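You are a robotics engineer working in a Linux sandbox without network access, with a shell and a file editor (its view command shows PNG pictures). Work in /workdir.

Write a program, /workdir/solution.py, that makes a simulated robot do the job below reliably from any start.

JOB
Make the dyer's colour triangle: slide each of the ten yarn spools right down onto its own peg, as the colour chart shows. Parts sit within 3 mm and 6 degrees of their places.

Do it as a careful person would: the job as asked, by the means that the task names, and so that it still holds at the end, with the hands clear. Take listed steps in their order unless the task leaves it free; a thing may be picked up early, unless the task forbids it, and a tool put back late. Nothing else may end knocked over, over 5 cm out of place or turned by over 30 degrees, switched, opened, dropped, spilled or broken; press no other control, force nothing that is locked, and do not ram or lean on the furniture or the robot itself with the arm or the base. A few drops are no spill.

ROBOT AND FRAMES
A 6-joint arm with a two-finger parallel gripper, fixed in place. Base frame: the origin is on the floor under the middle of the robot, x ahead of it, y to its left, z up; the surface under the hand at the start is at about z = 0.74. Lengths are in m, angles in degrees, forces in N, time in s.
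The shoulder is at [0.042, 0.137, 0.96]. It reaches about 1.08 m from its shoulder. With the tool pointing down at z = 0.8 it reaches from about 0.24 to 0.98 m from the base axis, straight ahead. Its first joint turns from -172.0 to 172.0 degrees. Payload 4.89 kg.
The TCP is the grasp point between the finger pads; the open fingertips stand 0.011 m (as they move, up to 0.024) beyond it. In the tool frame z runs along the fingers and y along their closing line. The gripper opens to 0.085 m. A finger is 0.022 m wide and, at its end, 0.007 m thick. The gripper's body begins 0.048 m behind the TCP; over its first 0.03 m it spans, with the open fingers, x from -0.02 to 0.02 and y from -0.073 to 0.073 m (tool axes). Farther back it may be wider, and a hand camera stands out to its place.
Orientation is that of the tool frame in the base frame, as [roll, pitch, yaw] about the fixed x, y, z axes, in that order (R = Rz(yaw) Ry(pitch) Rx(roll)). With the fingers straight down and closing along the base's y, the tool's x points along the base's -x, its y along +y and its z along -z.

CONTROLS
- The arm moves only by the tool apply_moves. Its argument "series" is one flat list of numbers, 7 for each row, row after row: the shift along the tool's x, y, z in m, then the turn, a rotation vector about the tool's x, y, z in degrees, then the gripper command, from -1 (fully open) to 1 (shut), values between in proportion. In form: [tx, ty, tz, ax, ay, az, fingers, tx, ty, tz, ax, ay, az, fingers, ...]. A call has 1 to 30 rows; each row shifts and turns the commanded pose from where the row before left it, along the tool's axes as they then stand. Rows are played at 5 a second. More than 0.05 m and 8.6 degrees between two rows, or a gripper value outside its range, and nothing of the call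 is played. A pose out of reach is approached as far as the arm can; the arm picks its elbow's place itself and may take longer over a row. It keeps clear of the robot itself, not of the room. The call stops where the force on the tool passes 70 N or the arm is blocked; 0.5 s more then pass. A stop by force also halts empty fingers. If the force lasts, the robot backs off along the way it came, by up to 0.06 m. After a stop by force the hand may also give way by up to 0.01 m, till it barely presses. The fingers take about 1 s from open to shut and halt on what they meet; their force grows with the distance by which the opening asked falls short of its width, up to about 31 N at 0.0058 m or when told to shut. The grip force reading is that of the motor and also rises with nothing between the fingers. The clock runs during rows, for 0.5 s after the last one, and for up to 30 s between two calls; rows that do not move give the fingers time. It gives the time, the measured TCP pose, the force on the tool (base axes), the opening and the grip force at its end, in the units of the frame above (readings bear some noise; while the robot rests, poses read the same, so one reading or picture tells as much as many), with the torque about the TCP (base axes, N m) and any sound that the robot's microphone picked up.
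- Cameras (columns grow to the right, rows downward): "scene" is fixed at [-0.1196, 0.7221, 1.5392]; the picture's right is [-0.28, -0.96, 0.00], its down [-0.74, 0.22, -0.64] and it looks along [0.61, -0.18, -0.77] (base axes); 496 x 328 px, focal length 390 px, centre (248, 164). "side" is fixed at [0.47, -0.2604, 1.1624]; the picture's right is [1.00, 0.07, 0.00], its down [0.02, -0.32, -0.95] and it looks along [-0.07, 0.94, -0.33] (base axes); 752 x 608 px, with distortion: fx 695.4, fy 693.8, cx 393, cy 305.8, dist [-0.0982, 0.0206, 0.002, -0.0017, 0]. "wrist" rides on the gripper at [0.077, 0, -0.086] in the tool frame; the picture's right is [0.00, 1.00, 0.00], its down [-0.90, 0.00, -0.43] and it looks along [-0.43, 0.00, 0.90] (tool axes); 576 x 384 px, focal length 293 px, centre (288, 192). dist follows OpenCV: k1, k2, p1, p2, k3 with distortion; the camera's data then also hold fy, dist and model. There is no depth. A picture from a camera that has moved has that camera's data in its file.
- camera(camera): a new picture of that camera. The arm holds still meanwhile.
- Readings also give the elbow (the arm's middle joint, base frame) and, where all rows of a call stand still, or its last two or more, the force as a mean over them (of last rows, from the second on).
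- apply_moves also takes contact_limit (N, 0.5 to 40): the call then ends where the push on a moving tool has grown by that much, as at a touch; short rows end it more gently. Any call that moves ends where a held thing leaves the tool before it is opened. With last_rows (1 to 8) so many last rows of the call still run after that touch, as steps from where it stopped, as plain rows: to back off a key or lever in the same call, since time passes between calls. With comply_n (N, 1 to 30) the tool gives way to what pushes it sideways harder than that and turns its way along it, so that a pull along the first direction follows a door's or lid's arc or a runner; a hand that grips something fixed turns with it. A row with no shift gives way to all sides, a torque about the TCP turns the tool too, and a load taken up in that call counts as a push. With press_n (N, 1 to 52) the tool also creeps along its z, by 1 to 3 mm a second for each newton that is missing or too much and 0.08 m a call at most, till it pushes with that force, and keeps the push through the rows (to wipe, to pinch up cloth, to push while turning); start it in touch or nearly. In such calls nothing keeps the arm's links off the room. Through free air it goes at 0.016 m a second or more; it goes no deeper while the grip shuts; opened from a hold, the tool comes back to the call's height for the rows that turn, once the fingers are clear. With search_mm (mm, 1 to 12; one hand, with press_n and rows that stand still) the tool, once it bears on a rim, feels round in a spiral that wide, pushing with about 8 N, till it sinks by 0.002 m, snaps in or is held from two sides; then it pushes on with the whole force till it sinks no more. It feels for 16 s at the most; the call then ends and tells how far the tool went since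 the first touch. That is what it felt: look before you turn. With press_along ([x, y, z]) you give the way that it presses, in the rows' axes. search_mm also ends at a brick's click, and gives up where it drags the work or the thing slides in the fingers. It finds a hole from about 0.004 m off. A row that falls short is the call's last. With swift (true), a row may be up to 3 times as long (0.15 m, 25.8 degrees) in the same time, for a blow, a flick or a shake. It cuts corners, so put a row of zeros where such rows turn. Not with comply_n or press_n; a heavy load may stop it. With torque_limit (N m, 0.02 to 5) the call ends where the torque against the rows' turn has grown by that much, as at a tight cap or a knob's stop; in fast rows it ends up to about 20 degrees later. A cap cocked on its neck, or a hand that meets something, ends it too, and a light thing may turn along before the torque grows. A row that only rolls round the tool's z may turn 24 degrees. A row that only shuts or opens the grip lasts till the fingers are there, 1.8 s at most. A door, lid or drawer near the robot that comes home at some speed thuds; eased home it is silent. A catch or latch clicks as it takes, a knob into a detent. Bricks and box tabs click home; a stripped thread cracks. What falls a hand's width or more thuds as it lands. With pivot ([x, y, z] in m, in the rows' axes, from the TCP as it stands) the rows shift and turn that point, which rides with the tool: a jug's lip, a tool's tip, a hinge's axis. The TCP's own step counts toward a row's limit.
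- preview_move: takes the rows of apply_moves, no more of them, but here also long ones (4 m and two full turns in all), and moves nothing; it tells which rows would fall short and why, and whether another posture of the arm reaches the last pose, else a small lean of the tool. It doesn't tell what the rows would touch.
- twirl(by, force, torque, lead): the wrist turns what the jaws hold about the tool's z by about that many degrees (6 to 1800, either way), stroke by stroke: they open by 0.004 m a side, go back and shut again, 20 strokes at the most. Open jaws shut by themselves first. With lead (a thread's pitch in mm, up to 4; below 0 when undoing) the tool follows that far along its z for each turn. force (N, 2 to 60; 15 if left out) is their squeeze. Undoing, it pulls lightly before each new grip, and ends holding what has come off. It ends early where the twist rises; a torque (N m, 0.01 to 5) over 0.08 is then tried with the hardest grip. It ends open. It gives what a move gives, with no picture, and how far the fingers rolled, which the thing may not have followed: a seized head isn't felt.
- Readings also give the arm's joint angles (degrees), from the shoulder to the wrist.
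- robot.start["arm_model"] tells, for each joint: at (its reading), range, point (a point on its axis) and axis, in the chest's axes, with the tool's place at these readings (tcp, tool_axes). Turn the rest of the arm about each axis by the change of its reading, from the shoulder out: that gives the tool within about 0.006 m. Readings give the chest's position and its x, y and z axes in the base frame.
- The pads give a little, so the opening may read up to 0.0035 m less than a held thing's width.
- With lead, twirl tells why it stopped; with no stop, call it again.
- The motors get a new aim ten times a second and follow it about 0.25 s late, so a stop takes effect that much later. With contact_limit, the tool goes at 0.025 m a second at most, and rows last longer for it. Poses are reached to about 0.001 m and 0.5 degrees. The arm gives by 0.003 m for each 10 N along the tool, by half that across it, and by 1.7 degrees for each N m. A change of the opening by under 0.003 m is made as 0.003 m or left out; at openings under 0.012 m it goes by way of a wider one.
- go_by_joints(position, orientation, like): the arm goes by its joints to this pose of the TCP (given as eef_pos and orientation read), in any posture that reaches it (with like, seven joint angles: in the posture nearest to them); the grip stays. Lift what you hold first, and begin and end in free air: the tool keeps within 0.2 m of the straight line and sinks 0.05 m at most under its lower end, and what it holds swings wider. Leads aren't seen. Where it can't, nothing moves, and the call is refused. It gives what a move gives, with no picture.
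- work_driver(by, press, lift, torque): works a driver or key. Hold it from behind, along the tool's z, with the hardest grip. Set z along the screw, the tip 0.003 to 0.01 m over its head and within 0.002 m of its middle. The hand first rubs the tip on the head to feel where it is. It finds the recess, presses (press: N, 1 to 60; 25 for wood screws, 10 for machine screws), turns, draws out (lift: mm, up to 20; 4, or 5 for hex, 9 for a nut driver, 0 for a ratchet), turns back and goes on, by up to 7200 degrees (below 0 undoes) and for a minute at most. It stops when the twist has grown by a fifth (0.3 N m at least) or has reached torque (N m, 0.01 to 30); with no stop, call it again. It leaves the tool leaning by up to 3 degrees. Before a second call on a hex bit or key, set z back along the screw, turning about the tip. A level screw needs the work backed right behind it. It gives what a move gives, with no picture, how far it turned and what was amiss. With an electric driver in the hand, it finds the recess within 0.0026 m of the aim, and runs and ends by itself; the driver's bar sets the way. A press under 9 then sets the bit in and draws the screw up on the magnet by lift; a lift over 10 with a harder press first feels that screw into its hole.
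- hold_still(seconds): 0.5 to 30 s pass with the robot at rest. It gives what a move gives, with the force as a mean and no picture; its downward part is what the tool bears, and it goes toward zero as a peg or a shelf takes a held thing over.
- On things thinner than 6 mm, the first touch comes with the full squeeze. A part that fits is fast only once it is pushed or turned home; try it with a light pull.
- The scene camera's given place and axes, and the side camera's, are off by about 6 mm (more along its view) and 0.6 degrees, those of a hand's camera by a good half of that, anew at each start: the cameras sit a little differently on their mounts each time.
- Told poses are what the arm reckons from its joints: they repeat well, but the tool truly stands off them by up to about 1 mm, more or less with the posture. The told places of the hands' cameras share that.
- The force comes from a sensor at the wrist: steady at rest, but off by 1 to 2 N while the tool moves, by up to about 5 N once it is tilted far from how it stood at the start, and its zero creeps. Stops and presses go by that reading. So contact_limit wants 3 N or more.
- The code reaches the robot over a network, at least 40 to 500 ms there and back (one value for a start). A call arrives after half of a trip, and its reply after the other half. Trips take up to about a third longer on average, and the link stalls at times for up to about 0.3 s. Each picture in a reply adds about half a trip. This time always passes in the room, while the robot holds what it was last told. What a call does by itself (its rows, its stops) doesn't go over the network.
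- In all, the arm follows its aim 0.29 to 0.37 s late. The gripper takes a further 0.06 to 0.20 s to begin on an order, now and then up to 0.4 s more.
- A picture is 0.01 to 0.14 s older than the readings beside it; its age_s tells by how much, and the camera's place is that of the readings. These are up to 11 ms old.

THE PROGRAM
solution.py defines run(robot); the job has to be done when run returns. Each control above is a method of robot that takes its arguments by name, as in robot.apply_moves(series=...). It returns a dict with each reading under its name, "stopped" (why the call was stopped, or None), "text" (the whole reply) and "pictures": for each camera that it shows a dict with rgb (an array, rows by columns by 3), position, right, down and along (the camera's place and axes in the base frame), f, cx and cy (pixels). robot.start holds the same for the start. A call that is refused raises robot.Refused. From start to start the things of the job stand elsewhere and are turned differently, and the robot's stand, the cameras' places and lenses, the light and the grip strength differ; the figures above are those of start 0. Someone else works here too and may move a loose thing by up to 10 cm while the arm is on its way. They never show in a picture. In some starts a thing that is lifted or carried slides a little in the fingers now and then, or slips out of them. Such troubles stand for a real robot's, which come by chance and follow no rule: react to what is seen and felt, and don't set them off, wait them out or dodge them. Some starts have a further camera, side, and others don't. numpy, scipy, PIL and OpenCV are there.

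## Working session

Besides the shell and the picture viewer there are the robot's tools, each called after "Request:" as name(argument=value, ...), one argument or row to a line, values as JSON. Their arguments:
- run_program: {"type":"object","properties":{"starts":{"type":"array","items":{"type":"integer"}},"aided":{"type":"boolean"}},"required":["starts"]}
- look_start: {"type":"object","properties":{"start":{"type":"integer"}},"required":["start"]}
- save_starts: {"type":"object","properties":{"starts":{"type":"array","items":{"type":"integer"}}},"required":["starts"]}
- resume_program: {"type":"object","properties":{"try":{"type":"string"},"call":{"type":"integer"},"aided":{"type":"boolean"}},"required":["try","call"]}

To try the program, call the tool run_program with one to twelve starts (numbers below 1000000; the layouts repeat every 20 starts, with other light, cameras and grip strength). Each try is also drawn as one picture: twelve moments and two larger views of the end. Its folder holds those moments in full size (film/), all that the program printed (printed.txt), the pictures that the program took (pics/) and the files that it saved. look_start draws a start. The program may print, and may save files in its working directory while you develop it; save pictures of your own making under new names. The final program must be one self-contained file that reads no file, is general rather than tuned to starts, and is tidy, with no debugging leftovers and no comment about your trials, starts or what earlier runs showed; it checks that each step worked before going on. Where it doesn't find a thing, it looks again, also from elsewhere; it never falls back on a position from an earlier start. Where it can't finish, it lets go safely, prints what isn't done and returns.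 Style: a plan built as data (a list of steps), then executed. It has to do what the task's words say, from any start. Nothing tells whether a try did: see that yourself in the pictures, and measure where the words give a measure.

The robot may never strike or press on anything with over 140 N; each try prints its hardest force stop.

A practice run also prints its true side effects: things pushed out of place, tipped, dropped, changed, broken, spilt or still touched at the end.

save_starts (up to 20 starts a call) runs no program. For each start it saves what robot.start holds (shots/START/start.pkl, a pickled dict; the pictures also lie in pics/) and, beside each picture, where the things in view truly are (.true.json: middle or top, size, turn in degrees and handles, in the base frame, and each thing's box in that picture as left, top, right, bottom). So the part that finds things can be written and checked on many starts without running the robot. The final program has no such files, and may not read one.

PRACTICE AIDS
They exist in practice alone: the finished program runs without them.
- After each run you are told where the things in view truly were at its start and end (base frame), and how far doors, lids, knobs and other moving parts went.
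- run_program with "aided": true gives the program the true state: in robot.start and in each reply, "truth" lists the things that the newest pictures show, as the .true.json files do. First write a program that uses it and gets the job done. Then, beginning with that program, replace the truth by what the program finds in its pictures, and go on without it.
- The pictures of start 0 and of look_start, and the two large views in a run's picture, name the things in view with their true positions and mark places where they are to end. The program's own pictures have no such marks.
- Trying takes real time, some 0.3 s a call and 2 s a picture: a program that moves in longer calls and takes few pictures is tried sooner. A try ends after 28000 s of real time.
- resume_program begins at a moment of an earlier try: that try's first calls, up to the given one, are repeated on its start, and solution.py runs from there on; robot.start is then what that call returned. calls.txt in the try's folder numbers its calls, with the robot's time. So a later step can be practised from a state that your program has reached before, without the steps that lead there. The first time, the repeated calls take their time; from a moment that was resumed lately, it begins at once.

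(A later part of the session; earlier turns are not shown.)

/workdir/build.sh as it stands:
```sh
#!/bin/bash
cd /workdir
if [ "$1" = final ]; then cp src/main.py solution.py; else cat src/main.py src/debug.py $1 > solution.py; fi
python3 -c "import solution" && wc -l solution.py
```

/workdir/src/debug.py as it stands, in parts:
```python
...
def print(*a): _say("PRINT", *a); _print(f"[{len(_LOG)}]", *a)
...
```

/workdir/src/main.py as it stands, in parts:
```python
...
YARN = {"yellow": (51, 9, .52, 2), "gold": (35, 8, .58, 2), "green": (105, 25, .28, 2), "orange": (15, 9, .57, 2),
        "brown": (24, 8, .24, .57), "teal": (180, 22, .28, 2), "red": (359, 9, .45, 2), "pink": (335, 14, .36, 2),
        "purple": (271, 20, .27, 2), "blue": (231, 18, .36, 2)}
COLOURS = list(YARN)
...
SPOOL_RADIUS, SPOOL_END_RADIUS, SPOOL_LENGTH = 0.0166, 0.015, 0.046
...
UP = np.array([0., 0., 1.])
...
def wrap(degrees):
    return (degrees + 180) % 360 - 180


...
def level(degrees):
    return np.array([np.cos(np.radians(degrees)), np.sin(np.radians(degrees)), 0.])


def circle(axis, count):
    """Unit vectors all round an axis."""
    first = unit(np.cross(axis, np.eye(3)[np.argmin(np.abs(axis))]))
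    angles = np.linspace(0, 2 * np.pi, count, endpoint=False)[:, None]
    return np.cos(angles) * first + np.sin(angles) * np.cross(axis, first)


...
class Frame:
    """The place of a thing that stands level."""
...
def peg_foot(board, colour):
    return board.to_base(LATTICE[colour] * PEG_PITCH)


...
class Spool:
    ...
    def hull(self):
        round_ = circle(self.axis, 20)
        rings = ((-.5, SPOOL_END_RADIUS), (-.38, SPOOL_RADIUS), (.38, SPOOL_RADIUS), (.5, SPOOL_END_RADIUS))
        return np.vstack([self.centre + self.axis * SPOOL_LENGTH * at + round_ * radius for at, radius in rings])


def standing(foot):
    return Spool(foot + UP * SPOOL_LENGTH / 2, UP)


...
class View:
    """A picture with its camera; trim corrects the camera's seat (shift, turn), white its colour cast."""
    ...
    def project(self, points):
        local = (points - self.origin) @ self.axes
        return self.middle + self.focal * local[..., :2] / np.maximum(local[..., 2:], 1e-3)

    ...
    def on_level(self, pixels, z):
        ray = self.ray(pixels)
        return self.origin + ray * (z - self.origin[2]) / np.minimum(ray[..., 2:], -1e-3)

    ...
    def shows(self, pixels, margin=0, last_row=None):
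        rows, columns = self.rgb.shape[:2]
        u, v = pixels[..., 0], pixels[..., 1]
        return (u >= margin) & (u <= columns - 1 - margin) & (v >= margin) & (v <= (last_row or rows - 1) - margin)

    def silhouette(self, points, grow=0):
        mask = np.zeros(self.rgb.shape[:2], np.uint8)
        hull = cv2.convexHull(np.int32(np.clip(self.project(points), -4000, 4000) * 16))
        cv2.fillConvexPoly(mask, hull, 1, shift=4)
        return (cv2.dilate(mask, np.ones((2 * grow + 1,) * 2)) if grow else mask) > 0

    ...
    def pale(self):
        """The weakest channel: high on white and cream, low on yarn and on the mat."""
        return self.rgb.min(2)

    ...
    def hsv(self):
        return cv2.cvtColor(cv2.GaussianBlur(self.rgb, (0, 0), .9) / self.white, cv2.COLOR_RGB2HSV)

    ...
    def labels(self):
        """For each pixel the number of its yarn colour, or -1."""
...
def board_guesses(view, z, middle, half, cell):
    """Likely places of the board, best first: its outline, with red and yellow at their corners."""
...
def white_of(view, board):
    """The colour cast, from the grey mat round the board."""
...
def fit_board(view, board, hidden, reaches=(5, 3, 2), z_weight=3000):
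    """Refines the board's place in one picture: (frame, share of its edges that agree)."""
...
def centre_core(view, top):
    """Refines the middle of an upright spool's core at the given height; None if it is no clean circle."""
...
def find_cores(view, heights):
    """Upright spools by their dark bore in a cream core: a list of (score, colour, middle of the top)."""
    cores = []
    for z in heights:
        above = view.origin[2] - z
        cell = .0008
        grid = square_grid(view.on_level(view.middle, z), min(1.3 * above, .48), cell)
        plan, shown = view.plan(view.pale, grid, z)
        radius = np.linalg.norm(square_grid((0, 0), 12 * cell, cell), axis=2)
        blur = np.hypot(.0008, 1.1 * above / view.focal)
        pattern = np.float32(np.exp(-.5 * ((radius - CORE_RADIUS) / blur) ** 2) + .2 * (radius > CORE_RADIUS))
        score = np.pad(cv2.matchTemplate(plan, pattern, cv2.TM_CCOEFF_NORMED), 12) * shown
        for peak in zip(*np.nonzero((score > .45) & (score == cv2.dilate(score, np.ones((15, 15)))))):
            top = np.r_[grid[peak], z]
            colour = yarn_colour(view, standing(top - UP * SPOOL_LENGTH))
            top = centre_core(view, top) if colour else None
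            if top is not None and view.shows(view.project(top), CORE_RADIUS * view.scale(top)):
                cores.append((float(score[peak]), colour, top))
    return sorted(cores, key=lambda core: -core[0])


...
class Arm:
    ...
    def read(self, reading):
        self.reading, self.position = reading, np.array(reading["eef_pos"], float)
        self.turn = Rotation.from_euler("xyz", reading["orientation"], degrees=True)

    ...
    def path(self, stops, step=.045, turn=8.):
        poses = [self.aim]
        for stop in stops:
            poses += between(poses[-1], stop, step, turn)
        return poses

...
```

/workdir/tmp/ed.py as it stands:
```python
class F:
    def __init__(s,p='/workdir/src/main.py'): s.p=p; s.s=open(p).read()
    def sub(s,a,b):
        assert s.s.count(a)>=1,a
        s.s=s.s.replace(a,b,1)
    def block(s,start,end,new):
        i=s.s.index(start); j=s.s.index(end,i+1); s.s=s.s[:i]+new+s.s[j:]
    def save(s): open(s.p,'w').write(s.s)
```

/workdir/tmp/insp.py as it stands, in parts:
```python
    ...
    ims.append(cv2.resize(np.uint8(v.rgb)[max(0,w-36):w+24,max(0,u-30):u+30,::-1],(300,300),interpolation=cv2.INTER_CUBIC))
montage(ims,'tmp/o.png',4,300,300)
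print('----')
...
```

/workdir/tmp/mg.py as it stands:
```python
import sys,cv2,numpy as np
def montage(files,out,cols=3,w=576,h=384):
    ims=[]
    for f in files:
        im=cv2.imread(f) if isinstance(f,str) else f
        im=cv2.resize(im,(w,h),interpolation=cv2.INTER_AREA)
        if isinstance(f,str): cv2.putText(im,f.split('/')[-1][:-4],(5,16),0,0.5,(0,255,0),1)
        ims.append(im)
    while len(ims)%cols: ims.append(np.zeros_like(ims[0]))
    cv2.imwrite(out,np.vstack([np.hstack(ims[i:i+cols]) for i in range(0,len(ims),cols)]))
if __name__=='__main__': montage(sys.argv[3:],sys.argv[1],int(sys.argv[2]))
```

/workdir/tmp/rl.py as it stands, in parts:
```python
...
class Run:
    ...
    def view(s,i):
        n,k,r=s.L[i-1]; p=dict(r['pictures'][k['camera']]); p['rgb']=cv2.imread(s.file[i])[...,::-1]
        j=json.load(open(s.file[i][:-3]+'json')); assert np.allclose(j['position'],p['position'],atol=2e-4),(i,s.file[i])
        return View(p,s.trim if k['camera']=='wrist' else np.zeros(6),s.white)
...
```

```bash
cd /workdir && nproc && ls runs | tr '\n' ' ' && cat > tmp/faces.py <<'EOF'
import sys,json,glob,cv2,os,pickle; sys.path.insert(0,'/workdir/src'); sys.path.insert(0,'/workdir/tmp')
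from main import *
import main as M
from multiprocessing import Pool
cv2.setNumThreads(1)
def load(f):
    p=json.load(open(f[:-3]+'json')); p['rgb']=cv2.imread(f)[...,::-1]; return p
def one(d):
    fs=sorted((f for f in glob.glob(d+'/pics/*_wrist.png')),key=lambda f:int(os.path.basename(f).split('_')[0]))
    if len(fs)<40: return None
    fs=[f for f in fs if int(os.path.basename(f).split('_')[0])>0]
    v=View(load(fs[0]),white=np.array([1.05,1,.95])); near=v.on_level(v.middle,.767)
    s,b=board_guesses(v,.767,near,.3,.004)[0]; b,ag=fit_board(v,b,np.zeros(v.pale.shape,bool),(6,4,3,2),3000)
    if ag<.5: return None
    white=white_of(v,b); out=[]
    for f in fs[-3:]:
        v=View(load(f),white=white)
        hid=np.zeros(v.pale.shape,bool)
        for c in COLOURS: hid|=v.silhouette(standing(peg_foot(b,c)).hull(),3)
        bb,ag=fit_board(v,b,hid,(10,6,4,2),100)
        if ag<.5: continue
        for c in COLOURS:
            top=centre_core(v,peg_foot(bb,c)+UP*SPOOL_LENGTH)
            if top is None: continue
            px=v.project(np.vstack([top+r*circle(UP,24) for r in (.009,.011,.013)]))
            if not v.shows(px).all(): continue
            u,w=np.int32(np.round(px)).T
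            out.append((f,c,top,white,v.hsv[w,u],v.rgb[w,u]))
    return out
if __name__=='__main__':
    with Pool(os.cpu_count()) as p: R=p.map(one,sorted(glob.glob('runs/*')))
    pickle.dump([x for r in R if r for x in r],open('tmp/faces.pkl','wb')); print(sum(bool(r) for r in R))
EOF
time python3 tmp/faces.py
```

```text
2
002_start4 003_start2 006_start2 007_start0 007_start3 008_start0 008_start3 009_start1 009_start10 009_start13 009_start19 009_start2 009_start20 009_start4 009_start5 010_start11 010_start12 010_start6 010_start7 010_start8 010_start9 011_start108 011_start109 011_start111 011_start112 011_start114 011_start115 011_start116 011_start117 011_start118 012_start11 012_start12 012_start14 012_start15 012_start8 012_start9 013_start0 013_start16 013_start17 013_start18 013_start3 013_start77 014_start0 014_start1 014_start10 014_start13 014_start19 014_start2 014_start4 014_start5 014_start6 014_start7 015_start7 016_start7 017_start19 018_start1047 018_start1168 018_start1289 018_start200 018_start321 018_start442 018_start563 018_start684 018_start805 018_start926 59
real	0m30.149s
user	0m53.087s
sys	0m0.668s
```

```bash
cd /workdir && cat > tmp/faces2.py <<'EOF'
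import sys,pickle; sys.path.insert(0,'/workdir/src')
from main import *
import matplotlib; matplotlib.use('Agg'); import matplotlib.pyplot as plt
R=pickle.load(open('tmp/faces.pkl','rb'))
fig,ax=plt.subplots(2,1,figsize=(14,11))
col=dict(yellow='y',gold='goldenrod',green='g',orange='darkorange',brown='saddlebrown',teal='teal',red='r',pink='hotpink',purple='purple',blue='b')
for c in COLOURS:
    own,span,lo,hi=YARN[c]; H=[];S=[]
    for f,cc,top,white,hsv,rgb in R:
        if cc!=c: continue
        h=hsv[:,0]-4*((rgb[:,0]>250)&(hsv[:,0]<70))
        H.append(own+np.median(wrap(h-own))); S.append(np.median(hsv[:,1]))
    H=np.array(H);S=np.array(S)
    print(c,len(H),'hue',np.percentile(H,[0,2,50,98,100]).round(0),(own-span,own+span),'sat',np.percentile(S,[0,2,50,98,100]).round(2),(lo,hi))
    for a in ax:
        w=lambda h:(h+50)%360-50
        a.plot(w(own)+H-own,S,'.',color=col[c]); a.add_patch(plt.Rectangle((w(own)-span,lo),2*span,min(hi,1)-lo,fill=False,color=col[c]))
ax[1].set_xlim(-45,75); plt.tight_layout(); plt.savefig('tmp/o.png',dpi=85)
EOF
python3 tmp/faces2.py
```

```text
Traceback (most recent call last):
  File "/workdir/tmp/faces2.py", line 3, in <module>
    import matplotlib; matplotlib.use('Agg'); import matplotlib.pyplot as plt
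    ^^^^^^^^^^^^^^^^^
ModuleNotFoundError: No module named 'matplotlib'
```

```bash
cd /workdir && cat > tmp/faces2.py <<'EOF'
import sys,pickle; sys.path.insert(0,'/workdir/src')
from main import *
R=pickle.load(open('tmp/faces.pkl','rb'))
col=dict(yellow=(0,200,200),gold=(30,160,220),green=(0,160,0),orange=(0,110,255),brown=(20,70,140),teal=(128,128,0),red=(0,0,220),pink=(180,105,255),purple=(128,0,128),blue=(255,0,0))
im=np.full((1000,1400,3),255,np.uint8)
w=lambda h:(h+50)%360-50
def P(k,h,s): return (int((h+50)*1400/360),int(480-s*460)) if k==0 else (int((h+45)*1400/120),int(990-s*480))
for c in COLOURS:
    own,span,lo,hi=YARN[c]; H=[];S=[];L=[]
    for f,cc,top,white,hsv,rgb in R:
        if cc!=c: continue
        h=hsv[:,0]-4*((rgb[:,0]>250)&(hsv[:,0]<70))
        H.append(own+np.median(wrap(h-own))); S.append(np.median(hsv[:,1]))
        L.append(((np.abs(wrap(h-own))<span)&(hsv[:,1]>lo)&(hsv[:,1]<hi)).mean())
    H=np.array(H);S=np.array(S)
    print(c,len(H),'hue',np.percentile(H,[0,2,50,98,100]).round(0),(own-span,own+span),'sat',np.percentile(S,[0,2,50,98,100]).round(2),(lo,hi),'in',np.percentile(L,[0,2,10]).round(2))
    for k in (0,1):
        for h,s in zip(H,S): cv2.circle(im,P(k,w(own)+h-own,s),2,col[c],-1)
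        cv2.rectangle(im,P(k,w(own)-span,lo),P(k,w(own)+span,min(hi,1)),col[c])
cv2.imwrite('tmp/o.png',im)
EOF
python3 tmp/faces2.py
```

```text
yellow 165 hue [49. 49. 52. 60. 61.] (42, 60) sat [0.49 0.54 0.66 0.73 0.74] (0.52, 2) in [0.1  0.35 0.92]
gold 174 hue [33. 34. 36. 39. 40.] (27, 43) sat [0.58 0.61 0.67 0.73 0.76] (0.58, 2) in [0.49 0.73 0.86]
green 174 hue [102. 102. 105. 106. 108.] (80, 130) sat [0.45 0.45 0.49 0.54 0.55] (0.28, 2) in [0.94 0.97 1.  ]
orange 165 hue [11. 13. 15. 16. 18.] (6, 24) sat [0.59 0.63 0.7  0.75 0.76] (0.57, 2) in [0.72 0.88 0.93]
brown 174 hue [22. 24. 25. 26. 27.] (16, 32) sat [0.31 0.32 0.34 0.4  0.42] (0.24, 0.57) in [0.93 0.96 0.97]
teal 177 hue [177. 178. 180. 182. 184.] (158, 202) sat [0.43 0.45 0.5  0.56 0.63] (0.28, 2) in [0.75 0.96 0.99]
red 172 hue [358. 359. 360. 361. 362.] (350, 368) sat [0.56 0.57 0.66 0.7  0.71] (0.45, 2) in [0.93 0.94 0.99]
pink 177 hue [331. 332. 334. 336. 337.] (321, 349) sat [0.52 0.53 0.57 0.6  0.61] (0.36, 2) in [0.92 0.97 1.  ]
purple 171 hue [267. 268. 269. 271. 271.] (251, 291) sat [0.44 0.45 0.49 0.53 0.54] (0.27, 2) in [0.93 0.96 0.99]
blue 164 hue [230. 230. 231. 232. 232.] (213, 249) sat [0.53 0.54 0.63 0.66 0.68] (0.36, 2) in [0.97 0.99 1.  ]
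```

View /workdir/tmp/o.png

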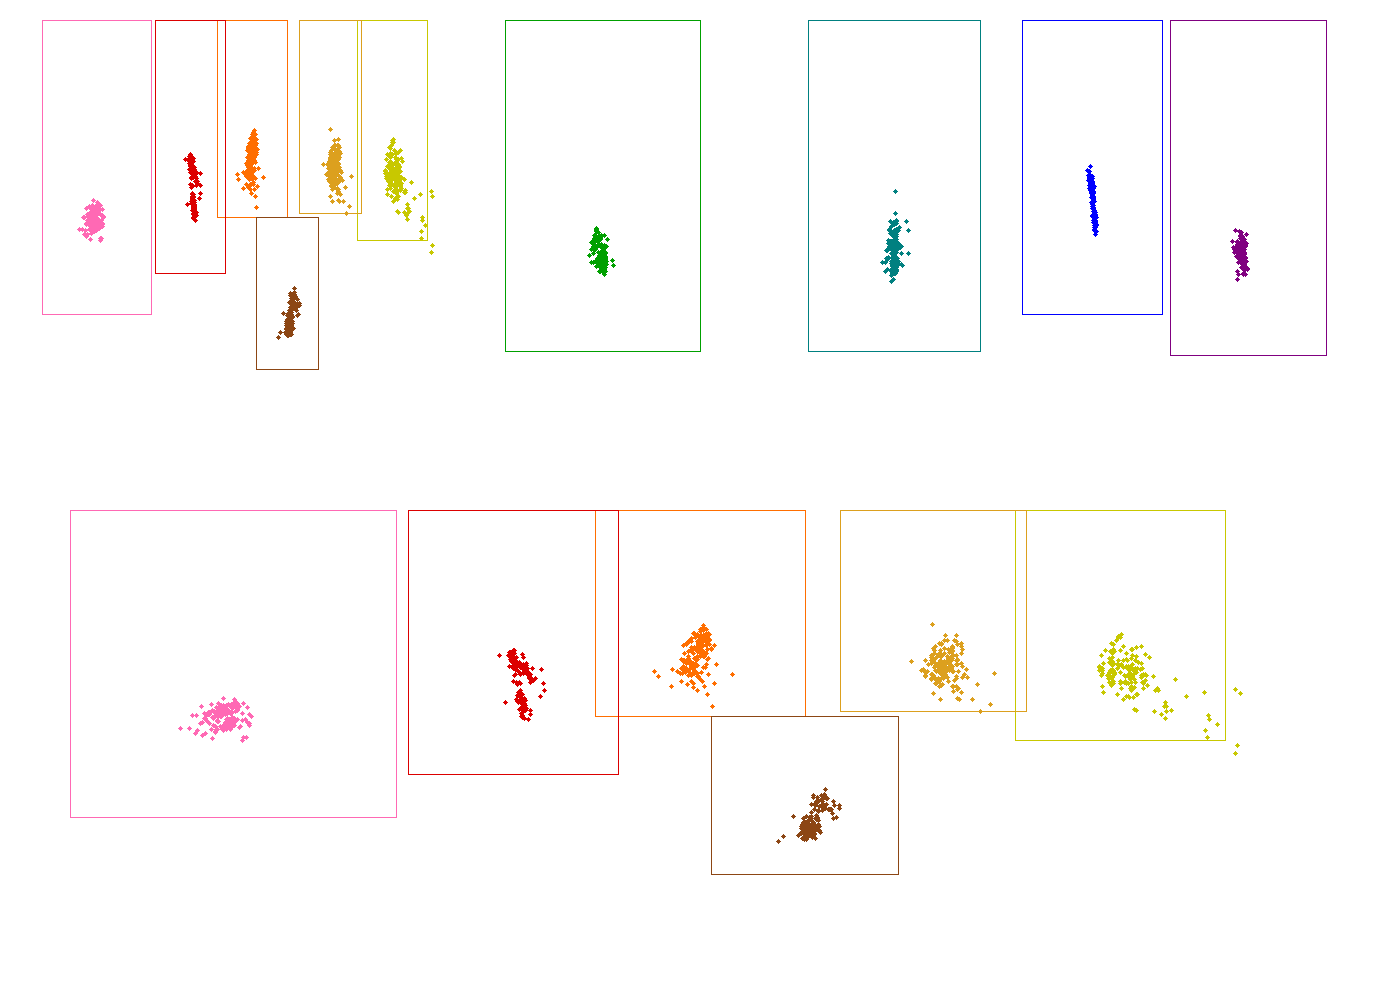

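```bash
cd /workdir && cat > tmp/faces3.py <<'EOF'
import sys,json,glob,cv2,os,pickle; sys.path.insert(0,'/workdir/src'); sys.path.insert(0,'/workdir/tmp')
from main import *
from multiprocessing import Pool
cv2.setNumThreads(1)
def load(f):
    p=json.load(open(f[:-3]+'json')); p['rgb']=cv2.imread(f)[...,::-1]; return p
def one(d):
    f=d+'/pics/000_wrist.png'; T=json.load(open(f[:-3]+'true.json'))['things']
    v=View(load(f),white=np.array([1.05,1,.95])); out=[]
    t=[t for t in T if 'triangle' in t['name']]
    if not t: return None
    t=t[0]; b=Frame(*(np.array(t['centre'][:2])-.024*level(t['yaw']+90)[:2]),.767,t['yaw'])
    white=white_of(v,b); v=View(load(f),white=white)
    for t in T:
        if 'spool' not in t['name'] or 'box' not in t or t['tilt']>3: continue
        top=np.array(t['centre'])+UP*.023
        best=None
        for dx in (0,-.003,.003):
            for dy in (0,-.003,.003):
                best=best if best is not None else centre_core(v,top+[dx,dy,0])
        if best is None: continue
        px=v.project(np.vstack([best+r*circle(UP,24) for r in (.009,.011,.013)]))
        if not v.shows(px).all(): continue
        u,w=np.int32(np.round(px)).T
        out.append((f,t['name'].split()[0],best,white,v.hsv[w,u],v.rgb[w,u]))
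    return out
if __name__=='__main__':
    with Pool(2) as p: R=p.map(one,sorted(glob.glob('shots/*')))
    pickle.dump([x for r in R if r for x in r],open('tmp/faces_s.pkl','wb')); print(sum(bool(r) for r in R))
EOF
python3 tmp/faces3.py; sed 's/faces.pkl/faces_s.pkl/' tmp/faces2.py > tmp/faces2s.py; sed -i 's/^    H=np.array(H)/    if not H: continue\n    H=np.array(H)/' tmp/faces2s.py; python3 tmp/faces2s.py; python3 - <<'EOF'
import pickle,numpy as np
R=pickle.load(open('/workdir/tmp/faces.pkl','rb'))+pickle.load(open('/workdir/tmp/faces_s.pkl','rb'))
for c in ('yellow','gold','orange'):
    L=sorted(((np.median(h[:,0]),np.median(h[:,1]),np.median(h[:,2]),np.median(r,0).tolist(),w.round(2).tolist(),f[-32:]) for f,cc,t,w,h,r in R if cc==c),key=lambda x:-x[0])
    print(c)
    for x in L[:9]: print('  ',round(x[0],1),round(x[1],2),round(x[2]),*x[3:])
EOF
```

```text
78
yellow 38 hue [49. 50. 51. 53. 54.] (42, 60) sat [0.56 0.57 0.69 0.76 0.78] (0.52, 2) in [0.88 0.91 0.96]
gold 29 hue [35. 35. 36. 38. 38.] (27, 43) sat [0.59 0.6  0.68 0.74 0.74] (0.58, 2) in [0.57 0.58 0.89]
green 39 hue [ 93.  96. 105. 106. 106.] (80, 130) sat [0.39 0.4  0.45 0.52 0.53] (0.28, 2) in [0.76 0.77 0.89]
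orange 35 hue [12. 12. 15. 24. 41.] (6, 24) sat [0.09 0.42 0.65 0.71 0.72] (0.57, 2) in [0.08 0.37 0.71]
brown 43 hue [24. 24. 25. 30. 30.] (16, 32) sat [0.27 0.27 0.31 0.34 0.36] (0.24, 0.57) in [0.47 0.6  0.75]
teal 40 hue [179. 179. 181. 183. 183.] (158, 202) sat [0.35 0.37 0.48 0.55 0.58] (0.28, 2) in [0.97 0.98 1.  ]
red 45 hue [359. 359. 360. 362. 362.] (350, 368) sat [0.55 0.55 0.63 0.7  0.72] (0.45, 2) in [0.85 0.86 0.98]
pink 30 hue [331. 332. 334. 337. 339.] (321, 349) sat [0.44 0.45 0.51 0.55 0.55] (0.36, 2) in [0.65 0.8  0.93]
purple 46 hue [267. 267. 268. 270. 271.] (251, 291) sat [0.24 0.29 0.47 0.53 0.53] (0.27, 2) in [0.43 0.54 0.98]
blue 48 hue [231. 231. 231. 232. 232.] (213, 249) sat [0.46 0.47 0.56 0.62 0.63] (0.36, 2) in [0.79 0.9  1.  ]
yellow
   64.8 0.62 244 [255.0, 242.5, 81.0] [1.0800000429153442, 0.9900000095367432, 0.9300000071525574] s/009_start13/pics/239_wrist.png
   64.8 0.63 252 [255.0, 251.5, 84.0] [1.059999942779541, 0.9900000095367432, 0.9399999976158142] /011_start112/pics/212_wrist.png
   63.2 0.55 238 [253.5, 239.0, 90.5] [1.090000033378601, 1.0, 0.9100000262260437] ns/009_start2/pics/213_wrist.png
   62.6 0.56 238 [255.0, 241.0, 93.0] [1.090000033378601, 1.0, 0.9100000262260437] ns/014_start2/pics/360_wrist.png
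   62.6 0.57 244 [255.0, 241.5, 97.0] [1.0700000524520874, 0.9900000095367432, 0.949999988079071] /018_start926/pics/226_wrist.png
   62.3 0.54 238 [255.0, 239.0, 95.5] [1.090000033378601, 1.0, 0.9100000262260437] ns/014_start2/pics/366_wrist.png
   61.1 0.51 225 [244.0, 220.0, 102.0] [1.090000033378601, 0.9700000286102295, 0.9399999976158142] /018_start200/pics/266_wrist.png
   60.9 0.49 225 [242.0, 219.0, 106.0] [1.090000033378601, 0.9700000286102295, 0.9399999976158142] /018_start200/pics/263_wrist.png
   60.7 0.62 234 [254.0, 232.0, 77.5] [1.0800000429153442, 0.9900000095367432, 0.9300000071525574] s/009_start13/pics/245_wrist.png
gold
   42.5 0.64 237 [253.0, 191.0, 80.0] [1.059999942779541, 0.9900000095367432, 0.9399999976158142] /011_start112/pics/212_wrist.png
   42.4 0.66 230 [250.0, 180.0, 70.5] [1.0800000429153442, 0.9900000095367432, 0.9300000071525574] s/009_start13/pics/239_wrist.png
   41.6 0.6 226 [253.5, 181.0, 77.0] [1.1100000143051147, 0.9900000095367432, 0.8999999761581421] shots/64/pics/000_wrist.png
   40.2 0.63 236 [254.0, 185.0, 80.5] [1.0700000524520874, 0.9900000095367432, 0.949999988079071] /018_start926/pics/226_wrist.png
   40.0 0.63 231 [254.0, 182.0, 76.0] [1.090000033378601, 1.0, 0.9100000262260437] ns/014_start2/pics/360_wrist.png
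   39.9 0.59 219 [239.0, 171.0, 83.0] [1.090000033378601, 0.9700000286102295, 0.9399999976158142] /018_start200/pics/263_wrist.png
   39.4 0.65 225 [249.5, 174.0, 70.0] [1.0800000429153442, 0.9900000095367432, 0.9300000071525574] s/009_start13/pics/245_wrist.png
   39.0 0.58 218 [238.0, 168.0, 84.0] [1.090000033378601, 0.9700000286102295, 0.9399999976158142] /018_start200/pics/266_wrist.png
   38.8 0.66 227 [249.0, 174.0, 63.5] [1.090000033378601, 1.0, 0.9100000262260437] ns/009_start2/pics/213_wrist.png
orange
   40.9 0.09 175 [187.0, 165.5, 143.5] [1.059999942779541, 1.0099999904632568, 0.9300000071525574] shots/2013/pics/000_wrist.png
   18.8 0.66 228 [245.0, 115.5, 64.0] [1.0800000429153442, 0.9900000095367432, 0.9300000071525574] s/009_start13/pics/239_wrist.png
   18.1 0.64 237 [253.0, 129.0, 79.0] [1.0700000524520874, 0.9900000095367432, 0.949999988079071] /018_start926/pics/226_wrist.png
   17.9 0.67 238 [254.0, 124.0, 74.0] [1.059999942779541, 0.9900000095367432, 0.9399999976158142] /011_start112/pics/212_wrist.png
   17.1 0.63 236 [250.0, 128.0, 83.0] [1.0499999523162842, 0.9900000095367432, 0.9599999785423279] shots/36/pics/000_wrist.png
   17.0 0.68 229 [246.5, 108.5, 59.0] [1.0800000429153442, 0.9900000095367432, 0.9300000071525574] s/014_start13/pics/316_wrist.png
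   16.9 0.66 231 [254.0, 120.0, 68.5] [1.090000033378601, 1.0, 0.9100000262260437] ns/014_start2/pics/360_wrist.png
   16.7 0.69 228 [250.0, 113.0, 61.0] [1.090000033378601, 1.0, 0.9100000262260437] ns/009_start2/pics/213_wrist.png
   16.6 0.66 228 [248.5, 114.5, 68.0] [1.0800000429153442, 0.9900000095367432, 0.9300000071525574] s/009_start13/pics/245_wrist.png
```

```bash
cd /workdir && python3 - <<'EOF'
import pickle,numpy as np
R=pickle.load(open('/workdir/tmp/faces.pkl','rb'))+pickle.load(open('/workdir/tmp/faces_s.pkl','rb'))
for c in ('yellow','gold','orange'):
    h=np.vstack([h for f,cc,t,w,h,r in R if cc==c and np.median(h[:,1])>.3]); h=h[h[:,1]>.35]
    print(c)
    for lo in range(130,260,10):
        k=(h[:,2]>=lo)&(h[:,2]<lo+10)
        if k.sum()>20: print('  ',lo,k.sum(),np.percentile(h[k,0],[2,50,98]).round(1),np.percentile(h[k,1],[2,10,50]).round(2))
EOF
```

```text
yellow
   150 30 [48.6 50.5 51.9] [0.54 0.57 0.72]
   160 205 [46.9 50.8 52.1] [0.53 0.59 0.68]
   170 577 [48.2 50.8 52.7] [0.55 0.6  0.69]
   180 972 [48.8 50.8 53. ] [0.54 0.6  0.7 ]
   190 1729 [49.  50.9 53.5] [0.51 0.59 0.68]
   200 2371 [48.9 51.2 57.1] [0.51 0.59 0.67]
   210 2862 [49.  51.8 57.2] [0.5  0.58 0.66]
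   220 2512 [49.2 52.4 61.3] [0.48 0.56 0.65]
   230 2452 [50.  53.7 62.9] [0.49 0.56 0.64]
   240 722 [50.5 54.3 66.8] [0.47 0.55 0.63]
   250 162 [51.1 52.8 67.3] [0.5  0.54 0.62]
gold
   140 33 [31.5 34.4 36. ] [0.52 0.57 0.64]
   150 236 [32.3 35.2 37.3] [0.55 0.59 0.69]
   160 746 [33.4 35.3 37.9] [0.54 0.6  0.7 ]
   170 1049 [33.6 35.6 38.1] [0.54 0.61 0.69]
   180 2018 [33.8 35.6 37.6] [0.51 0.61 0.68]
   190 2416 [33.8 35.8 37.7] [0.54 0.61 0.68]
   200 2379 [34.2 36.1 38.8] [0.53 0.6  0.67]
   210 2430 [34.6 36.3 39.1] [0.5  0.59 0.67]
   220 2145 [34.8 36.7 42.5] [0.46 0.58 0.66]
   230 1016 [34.9 37.3 43.7] [0.54 0.6  0.65]
   240 102 [34.8 35.9 39.5] [0.56 0.6  0.65]
orange
   150 84 [11.9 14.7 17. ] [0.5  0.56 0.67]
   160 383 [11.7 14.6 16.5] [0.55 0.59 0.69]
   170 663 [12.  14.5 16. ] [0.55 0.6  0.69]
   180 1390 [12.6 14.6 16.2] [0.55 0.61 0.7 ]
   190 2180 [12.8 14.6 16.3] [0.57 0.63 0.71]
   200 2451 [12.9 14.6 16.4] [0.57 0.62 0.69]
   210 2570 [13.3 15.  16.8] [0.55 0.61 0.69]
   220 2277 [13.6 15.2 18.2] [0.53 0.6  0.67]
   230 1920 [13.7 15.4 18.8] [0.58 0.62 0.68]
   240 213 [13.5 14.9 16.8] [0.6  0.63 0.68]
   250 65 [14.1 15.1 15.8] [0.6  0.64 0.68]
```

```bash
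cd /workdir && cp src/main.py tmp/main_v4.py && cat > tmp/e30.py <<'EOF'
import sys; sys.path.insert(0,'/workdir/tmp')
from ed import F
f=F()
f.sub('"yellow": (51, 9, .52, 2)','"yellow": (54, 12, .52, 2)')
f.sub('''        glare = cv2.dilate(self.rgb[..., 0], np.ones((3, 3))) > 252
        hue = hue - 4 * (glare & (hue < 70))
''','''        glare = np.clip((value - 195) / 30, 0, 1) * (saturation > .4) * (hue < 75)  # makes warm yarn paler and yellower
        hue, saturation = hue * (1 - .07 * glare), saturation + .1 * glare
''')
f.sub('''    if (view.labels[v, u] >= 0).mean() < .6:''','''    if ((view.labels[v, u] >= 0) | (view.hsv[v, u, 1] > .45) & (view.hsv[v, u, 2] > 100)).mean() < .6:''')
f.save()
EOF
python3 tmp/e30.py; cat > tmp/reg.py <<'EOF'
import sys,json,glob,cv2,os,pickle; sys.path.insert(0,'/workdir/src'); sys.path.insert(0,'/workdir/tmp')
import main as N, main_v4 as O, numpy as np
from multiprocessing import Pool
cv2.setNumThreads(1)
def load(f):
    p=json.load(open(f[:-3]+'json')); p['rgb']=cv2.imread(f)[...,::-1]; return p
R=pickle.load(open('tmp/faces.pkl','rb'))+pickle.load(open('tmp/faces_s.pkl','rb'))
W={os.path.dirname(f):w for f,c,t,w,h,r in R}
jobs=[]
for d,w in W.items():
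    fs=sorted(glob.glob(d+'/*_wrist.png'),key=lambda f:int(os.path.basename(f).split('_')[0]))
    jobs+=[(f,w) for f in (fs if len(fs)<3 else [fs[1],fs[6],fs[20],fs[33]]+fs[-3:])]
def one(j):
    f,w=j; p=load(f); a,b=O.View(p,white=w),N.View(p,white=w)
    ca,cb=[{(c,*np.int32(np.round(v.project(t)/1))) for s,c,t in m.find_cores(v,[.813,.795])} for m,v in ((O,a),(N,b))]
    def only(x,y): return sorted({c for c,u,v in x if not any(c==d and abs(u-uu)+abs(v-vv)<8 for d,uu,vv in y)})
    return f,only(ca,cb),only(cb,ca),int((a.labels!=b.labels).sum()),len(cb)
if __name__=='__main__':
    with Pool(2) as p: X=p.map(one,jobs)
    print(len(X))
    for x in X:
        if x[1] or x[2]: print(*x)
    print(sorted(((x[3],x[0]) for x in X),reverse=True)[:9])
EOF
time python3 tmp/reg.py
```

```text
multiprocessing.pool.RemoteTraceback: 
"""
Traceback (most recent call last):
  File "/workdir/tmp/reg.py", line 15, in one
    ca,cb=[{(c,*np.int32(np.round(v.project(t)/1))) for s,c,t in m.find_cores(v,[.813,.795])} for m,v in ((O,a),(N,b))]
                                                                 ~~~~~~~~~~~~^^^^^^^^^^^^^^^
  File "/workdir/tmp/main_v4.py", line 442, in find_cores
    score = np.pad(cv2.matchTemplate(plan, pattern, cv2.TM_CCOEFF_NORMED), 12) * shown
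            ~~~~~~~~~~~~~~~~~~~~~~~~~~~~~~~~~~~~~~~~~~~~~~~~~~~~~~~~~~~~~~~~~~~^~~~~~~
ValueError: operands could not be broadcast together with shapes (35,35) (15,15) 
"""

The above exception was the direct cause of the following exception:

Traceback (most recent call last):
  File "/workdir/tmp/reg.py", line 19, in <module>
    with Pool(2) as p: X=p.map(one,jobs)
                         ~~~~~^^^^^^^^^^
ValueError: operands could not be broadcast together with shapes (35,35) (15,15) 

real	2m5.004s
user	3m14.870s
sys	0m20.819s
```

```bash
cd /workdir && sed -i 's/min(1.3 \* above, .48)/np.clip(1.3 * above, .05, .48)/' src/main.py tmp/main_v4.py && grep -n "1.3 \* above" src/main.py && time python3 tmp/reg.py
```

```text
437:        grid = square_grid(view.on_level(view.middle, z), np.clip(1.3 * above, .05, .48), cell)
491
runs/009_start13/pics/003_wrist.png [] ['yellow'] 407 9
runs/009_start13/pics/021_wrist.png [] ['yellow'] 465 11
runs/009_start13/pics/239_wrist.png [] ['yellow'] 647 10
runs/009_start2/pics/003_wrist.png [] ['yellow'] 631 11
runs/009_start2/pics/021_wrist.png [] ['yellow'] 1005 12
runs/010_start12/pics/003_wrist.png [] ['yellow'] 136 11
runs/010_start12/pics/021_wrist.png [] ['yellow'] 58 11
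runs/010_start7/pics/003_wrist.png [] ['yellow'] 357 12
runs/010_start7/pics/021_wrist.png [] ['yellow'] 164 13
runs/011_start108/pics/022_wrist.png [] ['yellow'] 389 11
runs/011_start109/pics/003_wrist.png [] ['yellow'] 294 11
runs/011_start112/pics/003_wrist.png [] ['yellow'] 1129 12
runs/011_start112/pics/021_wrist.png [] ['yellow'] 1104 13
runs/011_start112/pics/212_wrist.png [] ['yellow'] 550 10
runs/011_start117/pics/021_wrist.png [] ['yellow'] 353 12
runs/012_start12/pics/003_wrist.png [] ['yellow'] 148 11
runs/012_start12/pics/021_wrist.png [] ['yellow'] 70 11
runs/014_start13/pics/003_wrist.png [] ['yellow'] 378 10
runs/014_start13/pics/021_wrist.png [] ['yellow'] 446 12
runs/014_start2/pics/003_wrist.png [] ['yellow'] 621 11
runs/014_start2/pics/360_wrist.png [] ['yellow'] 596 10
runs/014_start6/pics/022_wrist.png [] ['yellow'] 338 12
runs/014_start7/pics/003_wrist.png [] ['yellow'] 363 12
runs/014_start7/pics/021_wrist.png [] ['yellow'] 137 12
runs/014_start7/pics/129_wrist.png [] ['yellow'] 634 3
runs/014_start7/pics/466_wrist.png [] ['yellow'] 478 10
runs/018_start200/pics/263_wrist.png [] ['yellow'] 380 11
runs/018_start200/pics/266_wrist.png [] ['gold', 'yellow'] 351 10
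runs/018_start200/pics/270_wrist.png [] ['yellow'] 840 12
runs/018_start805/pics/003_wrist.png [] ['yellow'] 907 12
shots/13/pics/000_wrist.png [] ['yellow'] 372 10
shots/44/pics/000_wrist.png [] ['yellow'] 302 12
shots/64/pics/000_wrist.png [] ['gold', 'orange'] 172 5
shots/75/pics/000_wrist.png [] ['yellow'] 240 8
[(1129, 'runs/011_start112/pics/003_wrist.png'), (1104, 'runs/011_start112/pics/021_wrist.png'), (1096, 'runs/018_start926/pics/021_wrist.png'), (1007, 'runs/014_start2/pics/021_wrist.png'), (1005, 'runs/009_start2/pics/021_wrist.png'), (956, 'runs/014_start10/pics/389_wrist.png'), (950, 'runs/009_start2/pics/213_wrist.png'), (907, 'runs/018_start805/pics/003_wrist.png'), (904, 'runs/011_start112/pics/218_wrist.png')]
real	2m7.519s
user	3m40.719s
sys	0m23.723s
```

```bash
cd /workdir && cat > tmp/reg2.py <<'EOF'
exec(open('tmp/reg.py').read().split("jobs=[]")[0])
from mg import montage
fs="""runs/009_start13/pics/003 runs/009_start13/pics/021 runs/009_start13/pics/239 runs/009_start2/pics/003 runs/009_start2/pics/021 runs/010_start12/pics/003 runs/010_start12/pics/021 runs/010_start7/pics/003 runs/010_start7/pics/021 runs/011_start108/pics/022 runs/011_start109/pics/003 runs/011_start112/pics/003 runs/011_start112/pics/021 runs/011_start117/pics/021 runs/014_start13/pics/021 runs/014_start6/pics/022 runs/014_start7/pics/129 runs/014_start7/pics/466 runs/018_start200/pics/266 runs/018_start805/pics/003 shots/13/pics/000 shots/44/pics/000 shots/64/pics/000 shots/75/pics/000""".split()
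ims=[]
for f in fs:
    f+='_wrist.png'; w=W[os.path.dirname(f)]; p=load(f); a,b=O.View(p,white=w),N.View(p,white=w)
    ca=[(c,a.project(t)) for s,c,t in O.find_cores(a,[.813,.795])]
    for s,c,t in N.find_cores(b,[.813,.795]):
        px=b.project(t)
        if not any(c==d and np.abs(px-q).sum()<8 for d,q in ca):
            ca.append((c,px)); u,v=np.int32(px)+50
            im=cv2.resize(cv2.copyMakeBorder(np.uint8(b.rgb)[...,::-1],50,50,50,50,0)[v-25:v+25,u-25:u+25],(200,200),interpolation=cv2.INTER_CUBIC)
            cv2.putText(im,f"{c} {s:.2f}",(3,14),0,.5,(255,0,0),1); ims.append(im)
montage(ims,'tmp/o.png',7,200,200)
EOF
python3 tmp/reg2.py
```

```text
(no output)
```

View /workdir/tmp/o.png

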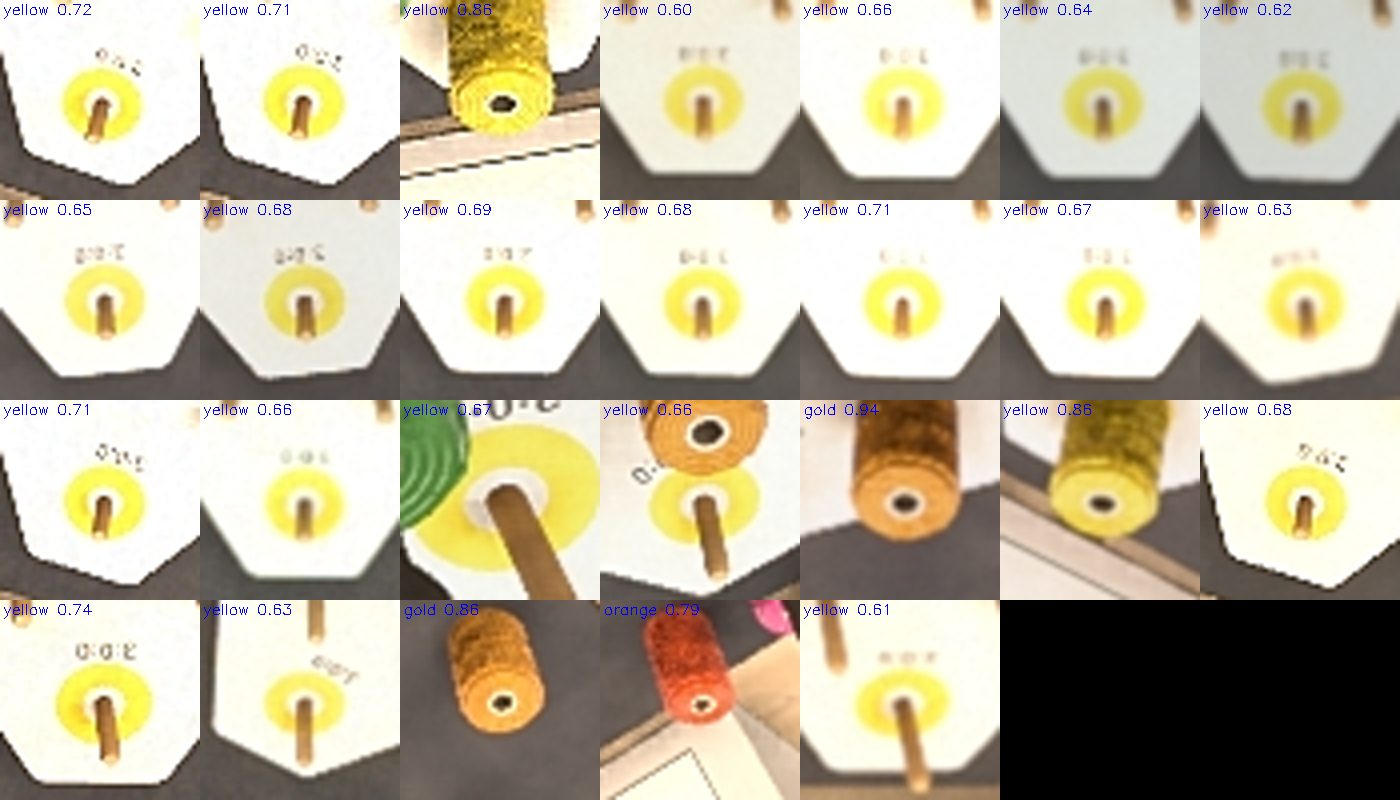

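```bash
cd /workdir && cat > tmp/e31.py <<'EOF'
import sys; sys.path.insert(0,'/workdir/tmp')
from ed import F
f=F()
f.sub('''print(f"Not done: {', '.join(undone)} not seen on their pegs." if undone else "All ten spools sit on their pegs.")''',
'''print(f"Not seen right down on the peg: {', '.join(undone)}." if undone else "All ten spools sit on their pegs.")''')
f.save()
EOF
python3 tmp/e31.py; awk 'length>120 {print FILENAME": "FNR": "length}' src/main.py; ./build.sh final
```

```text
1424 solution.py
```

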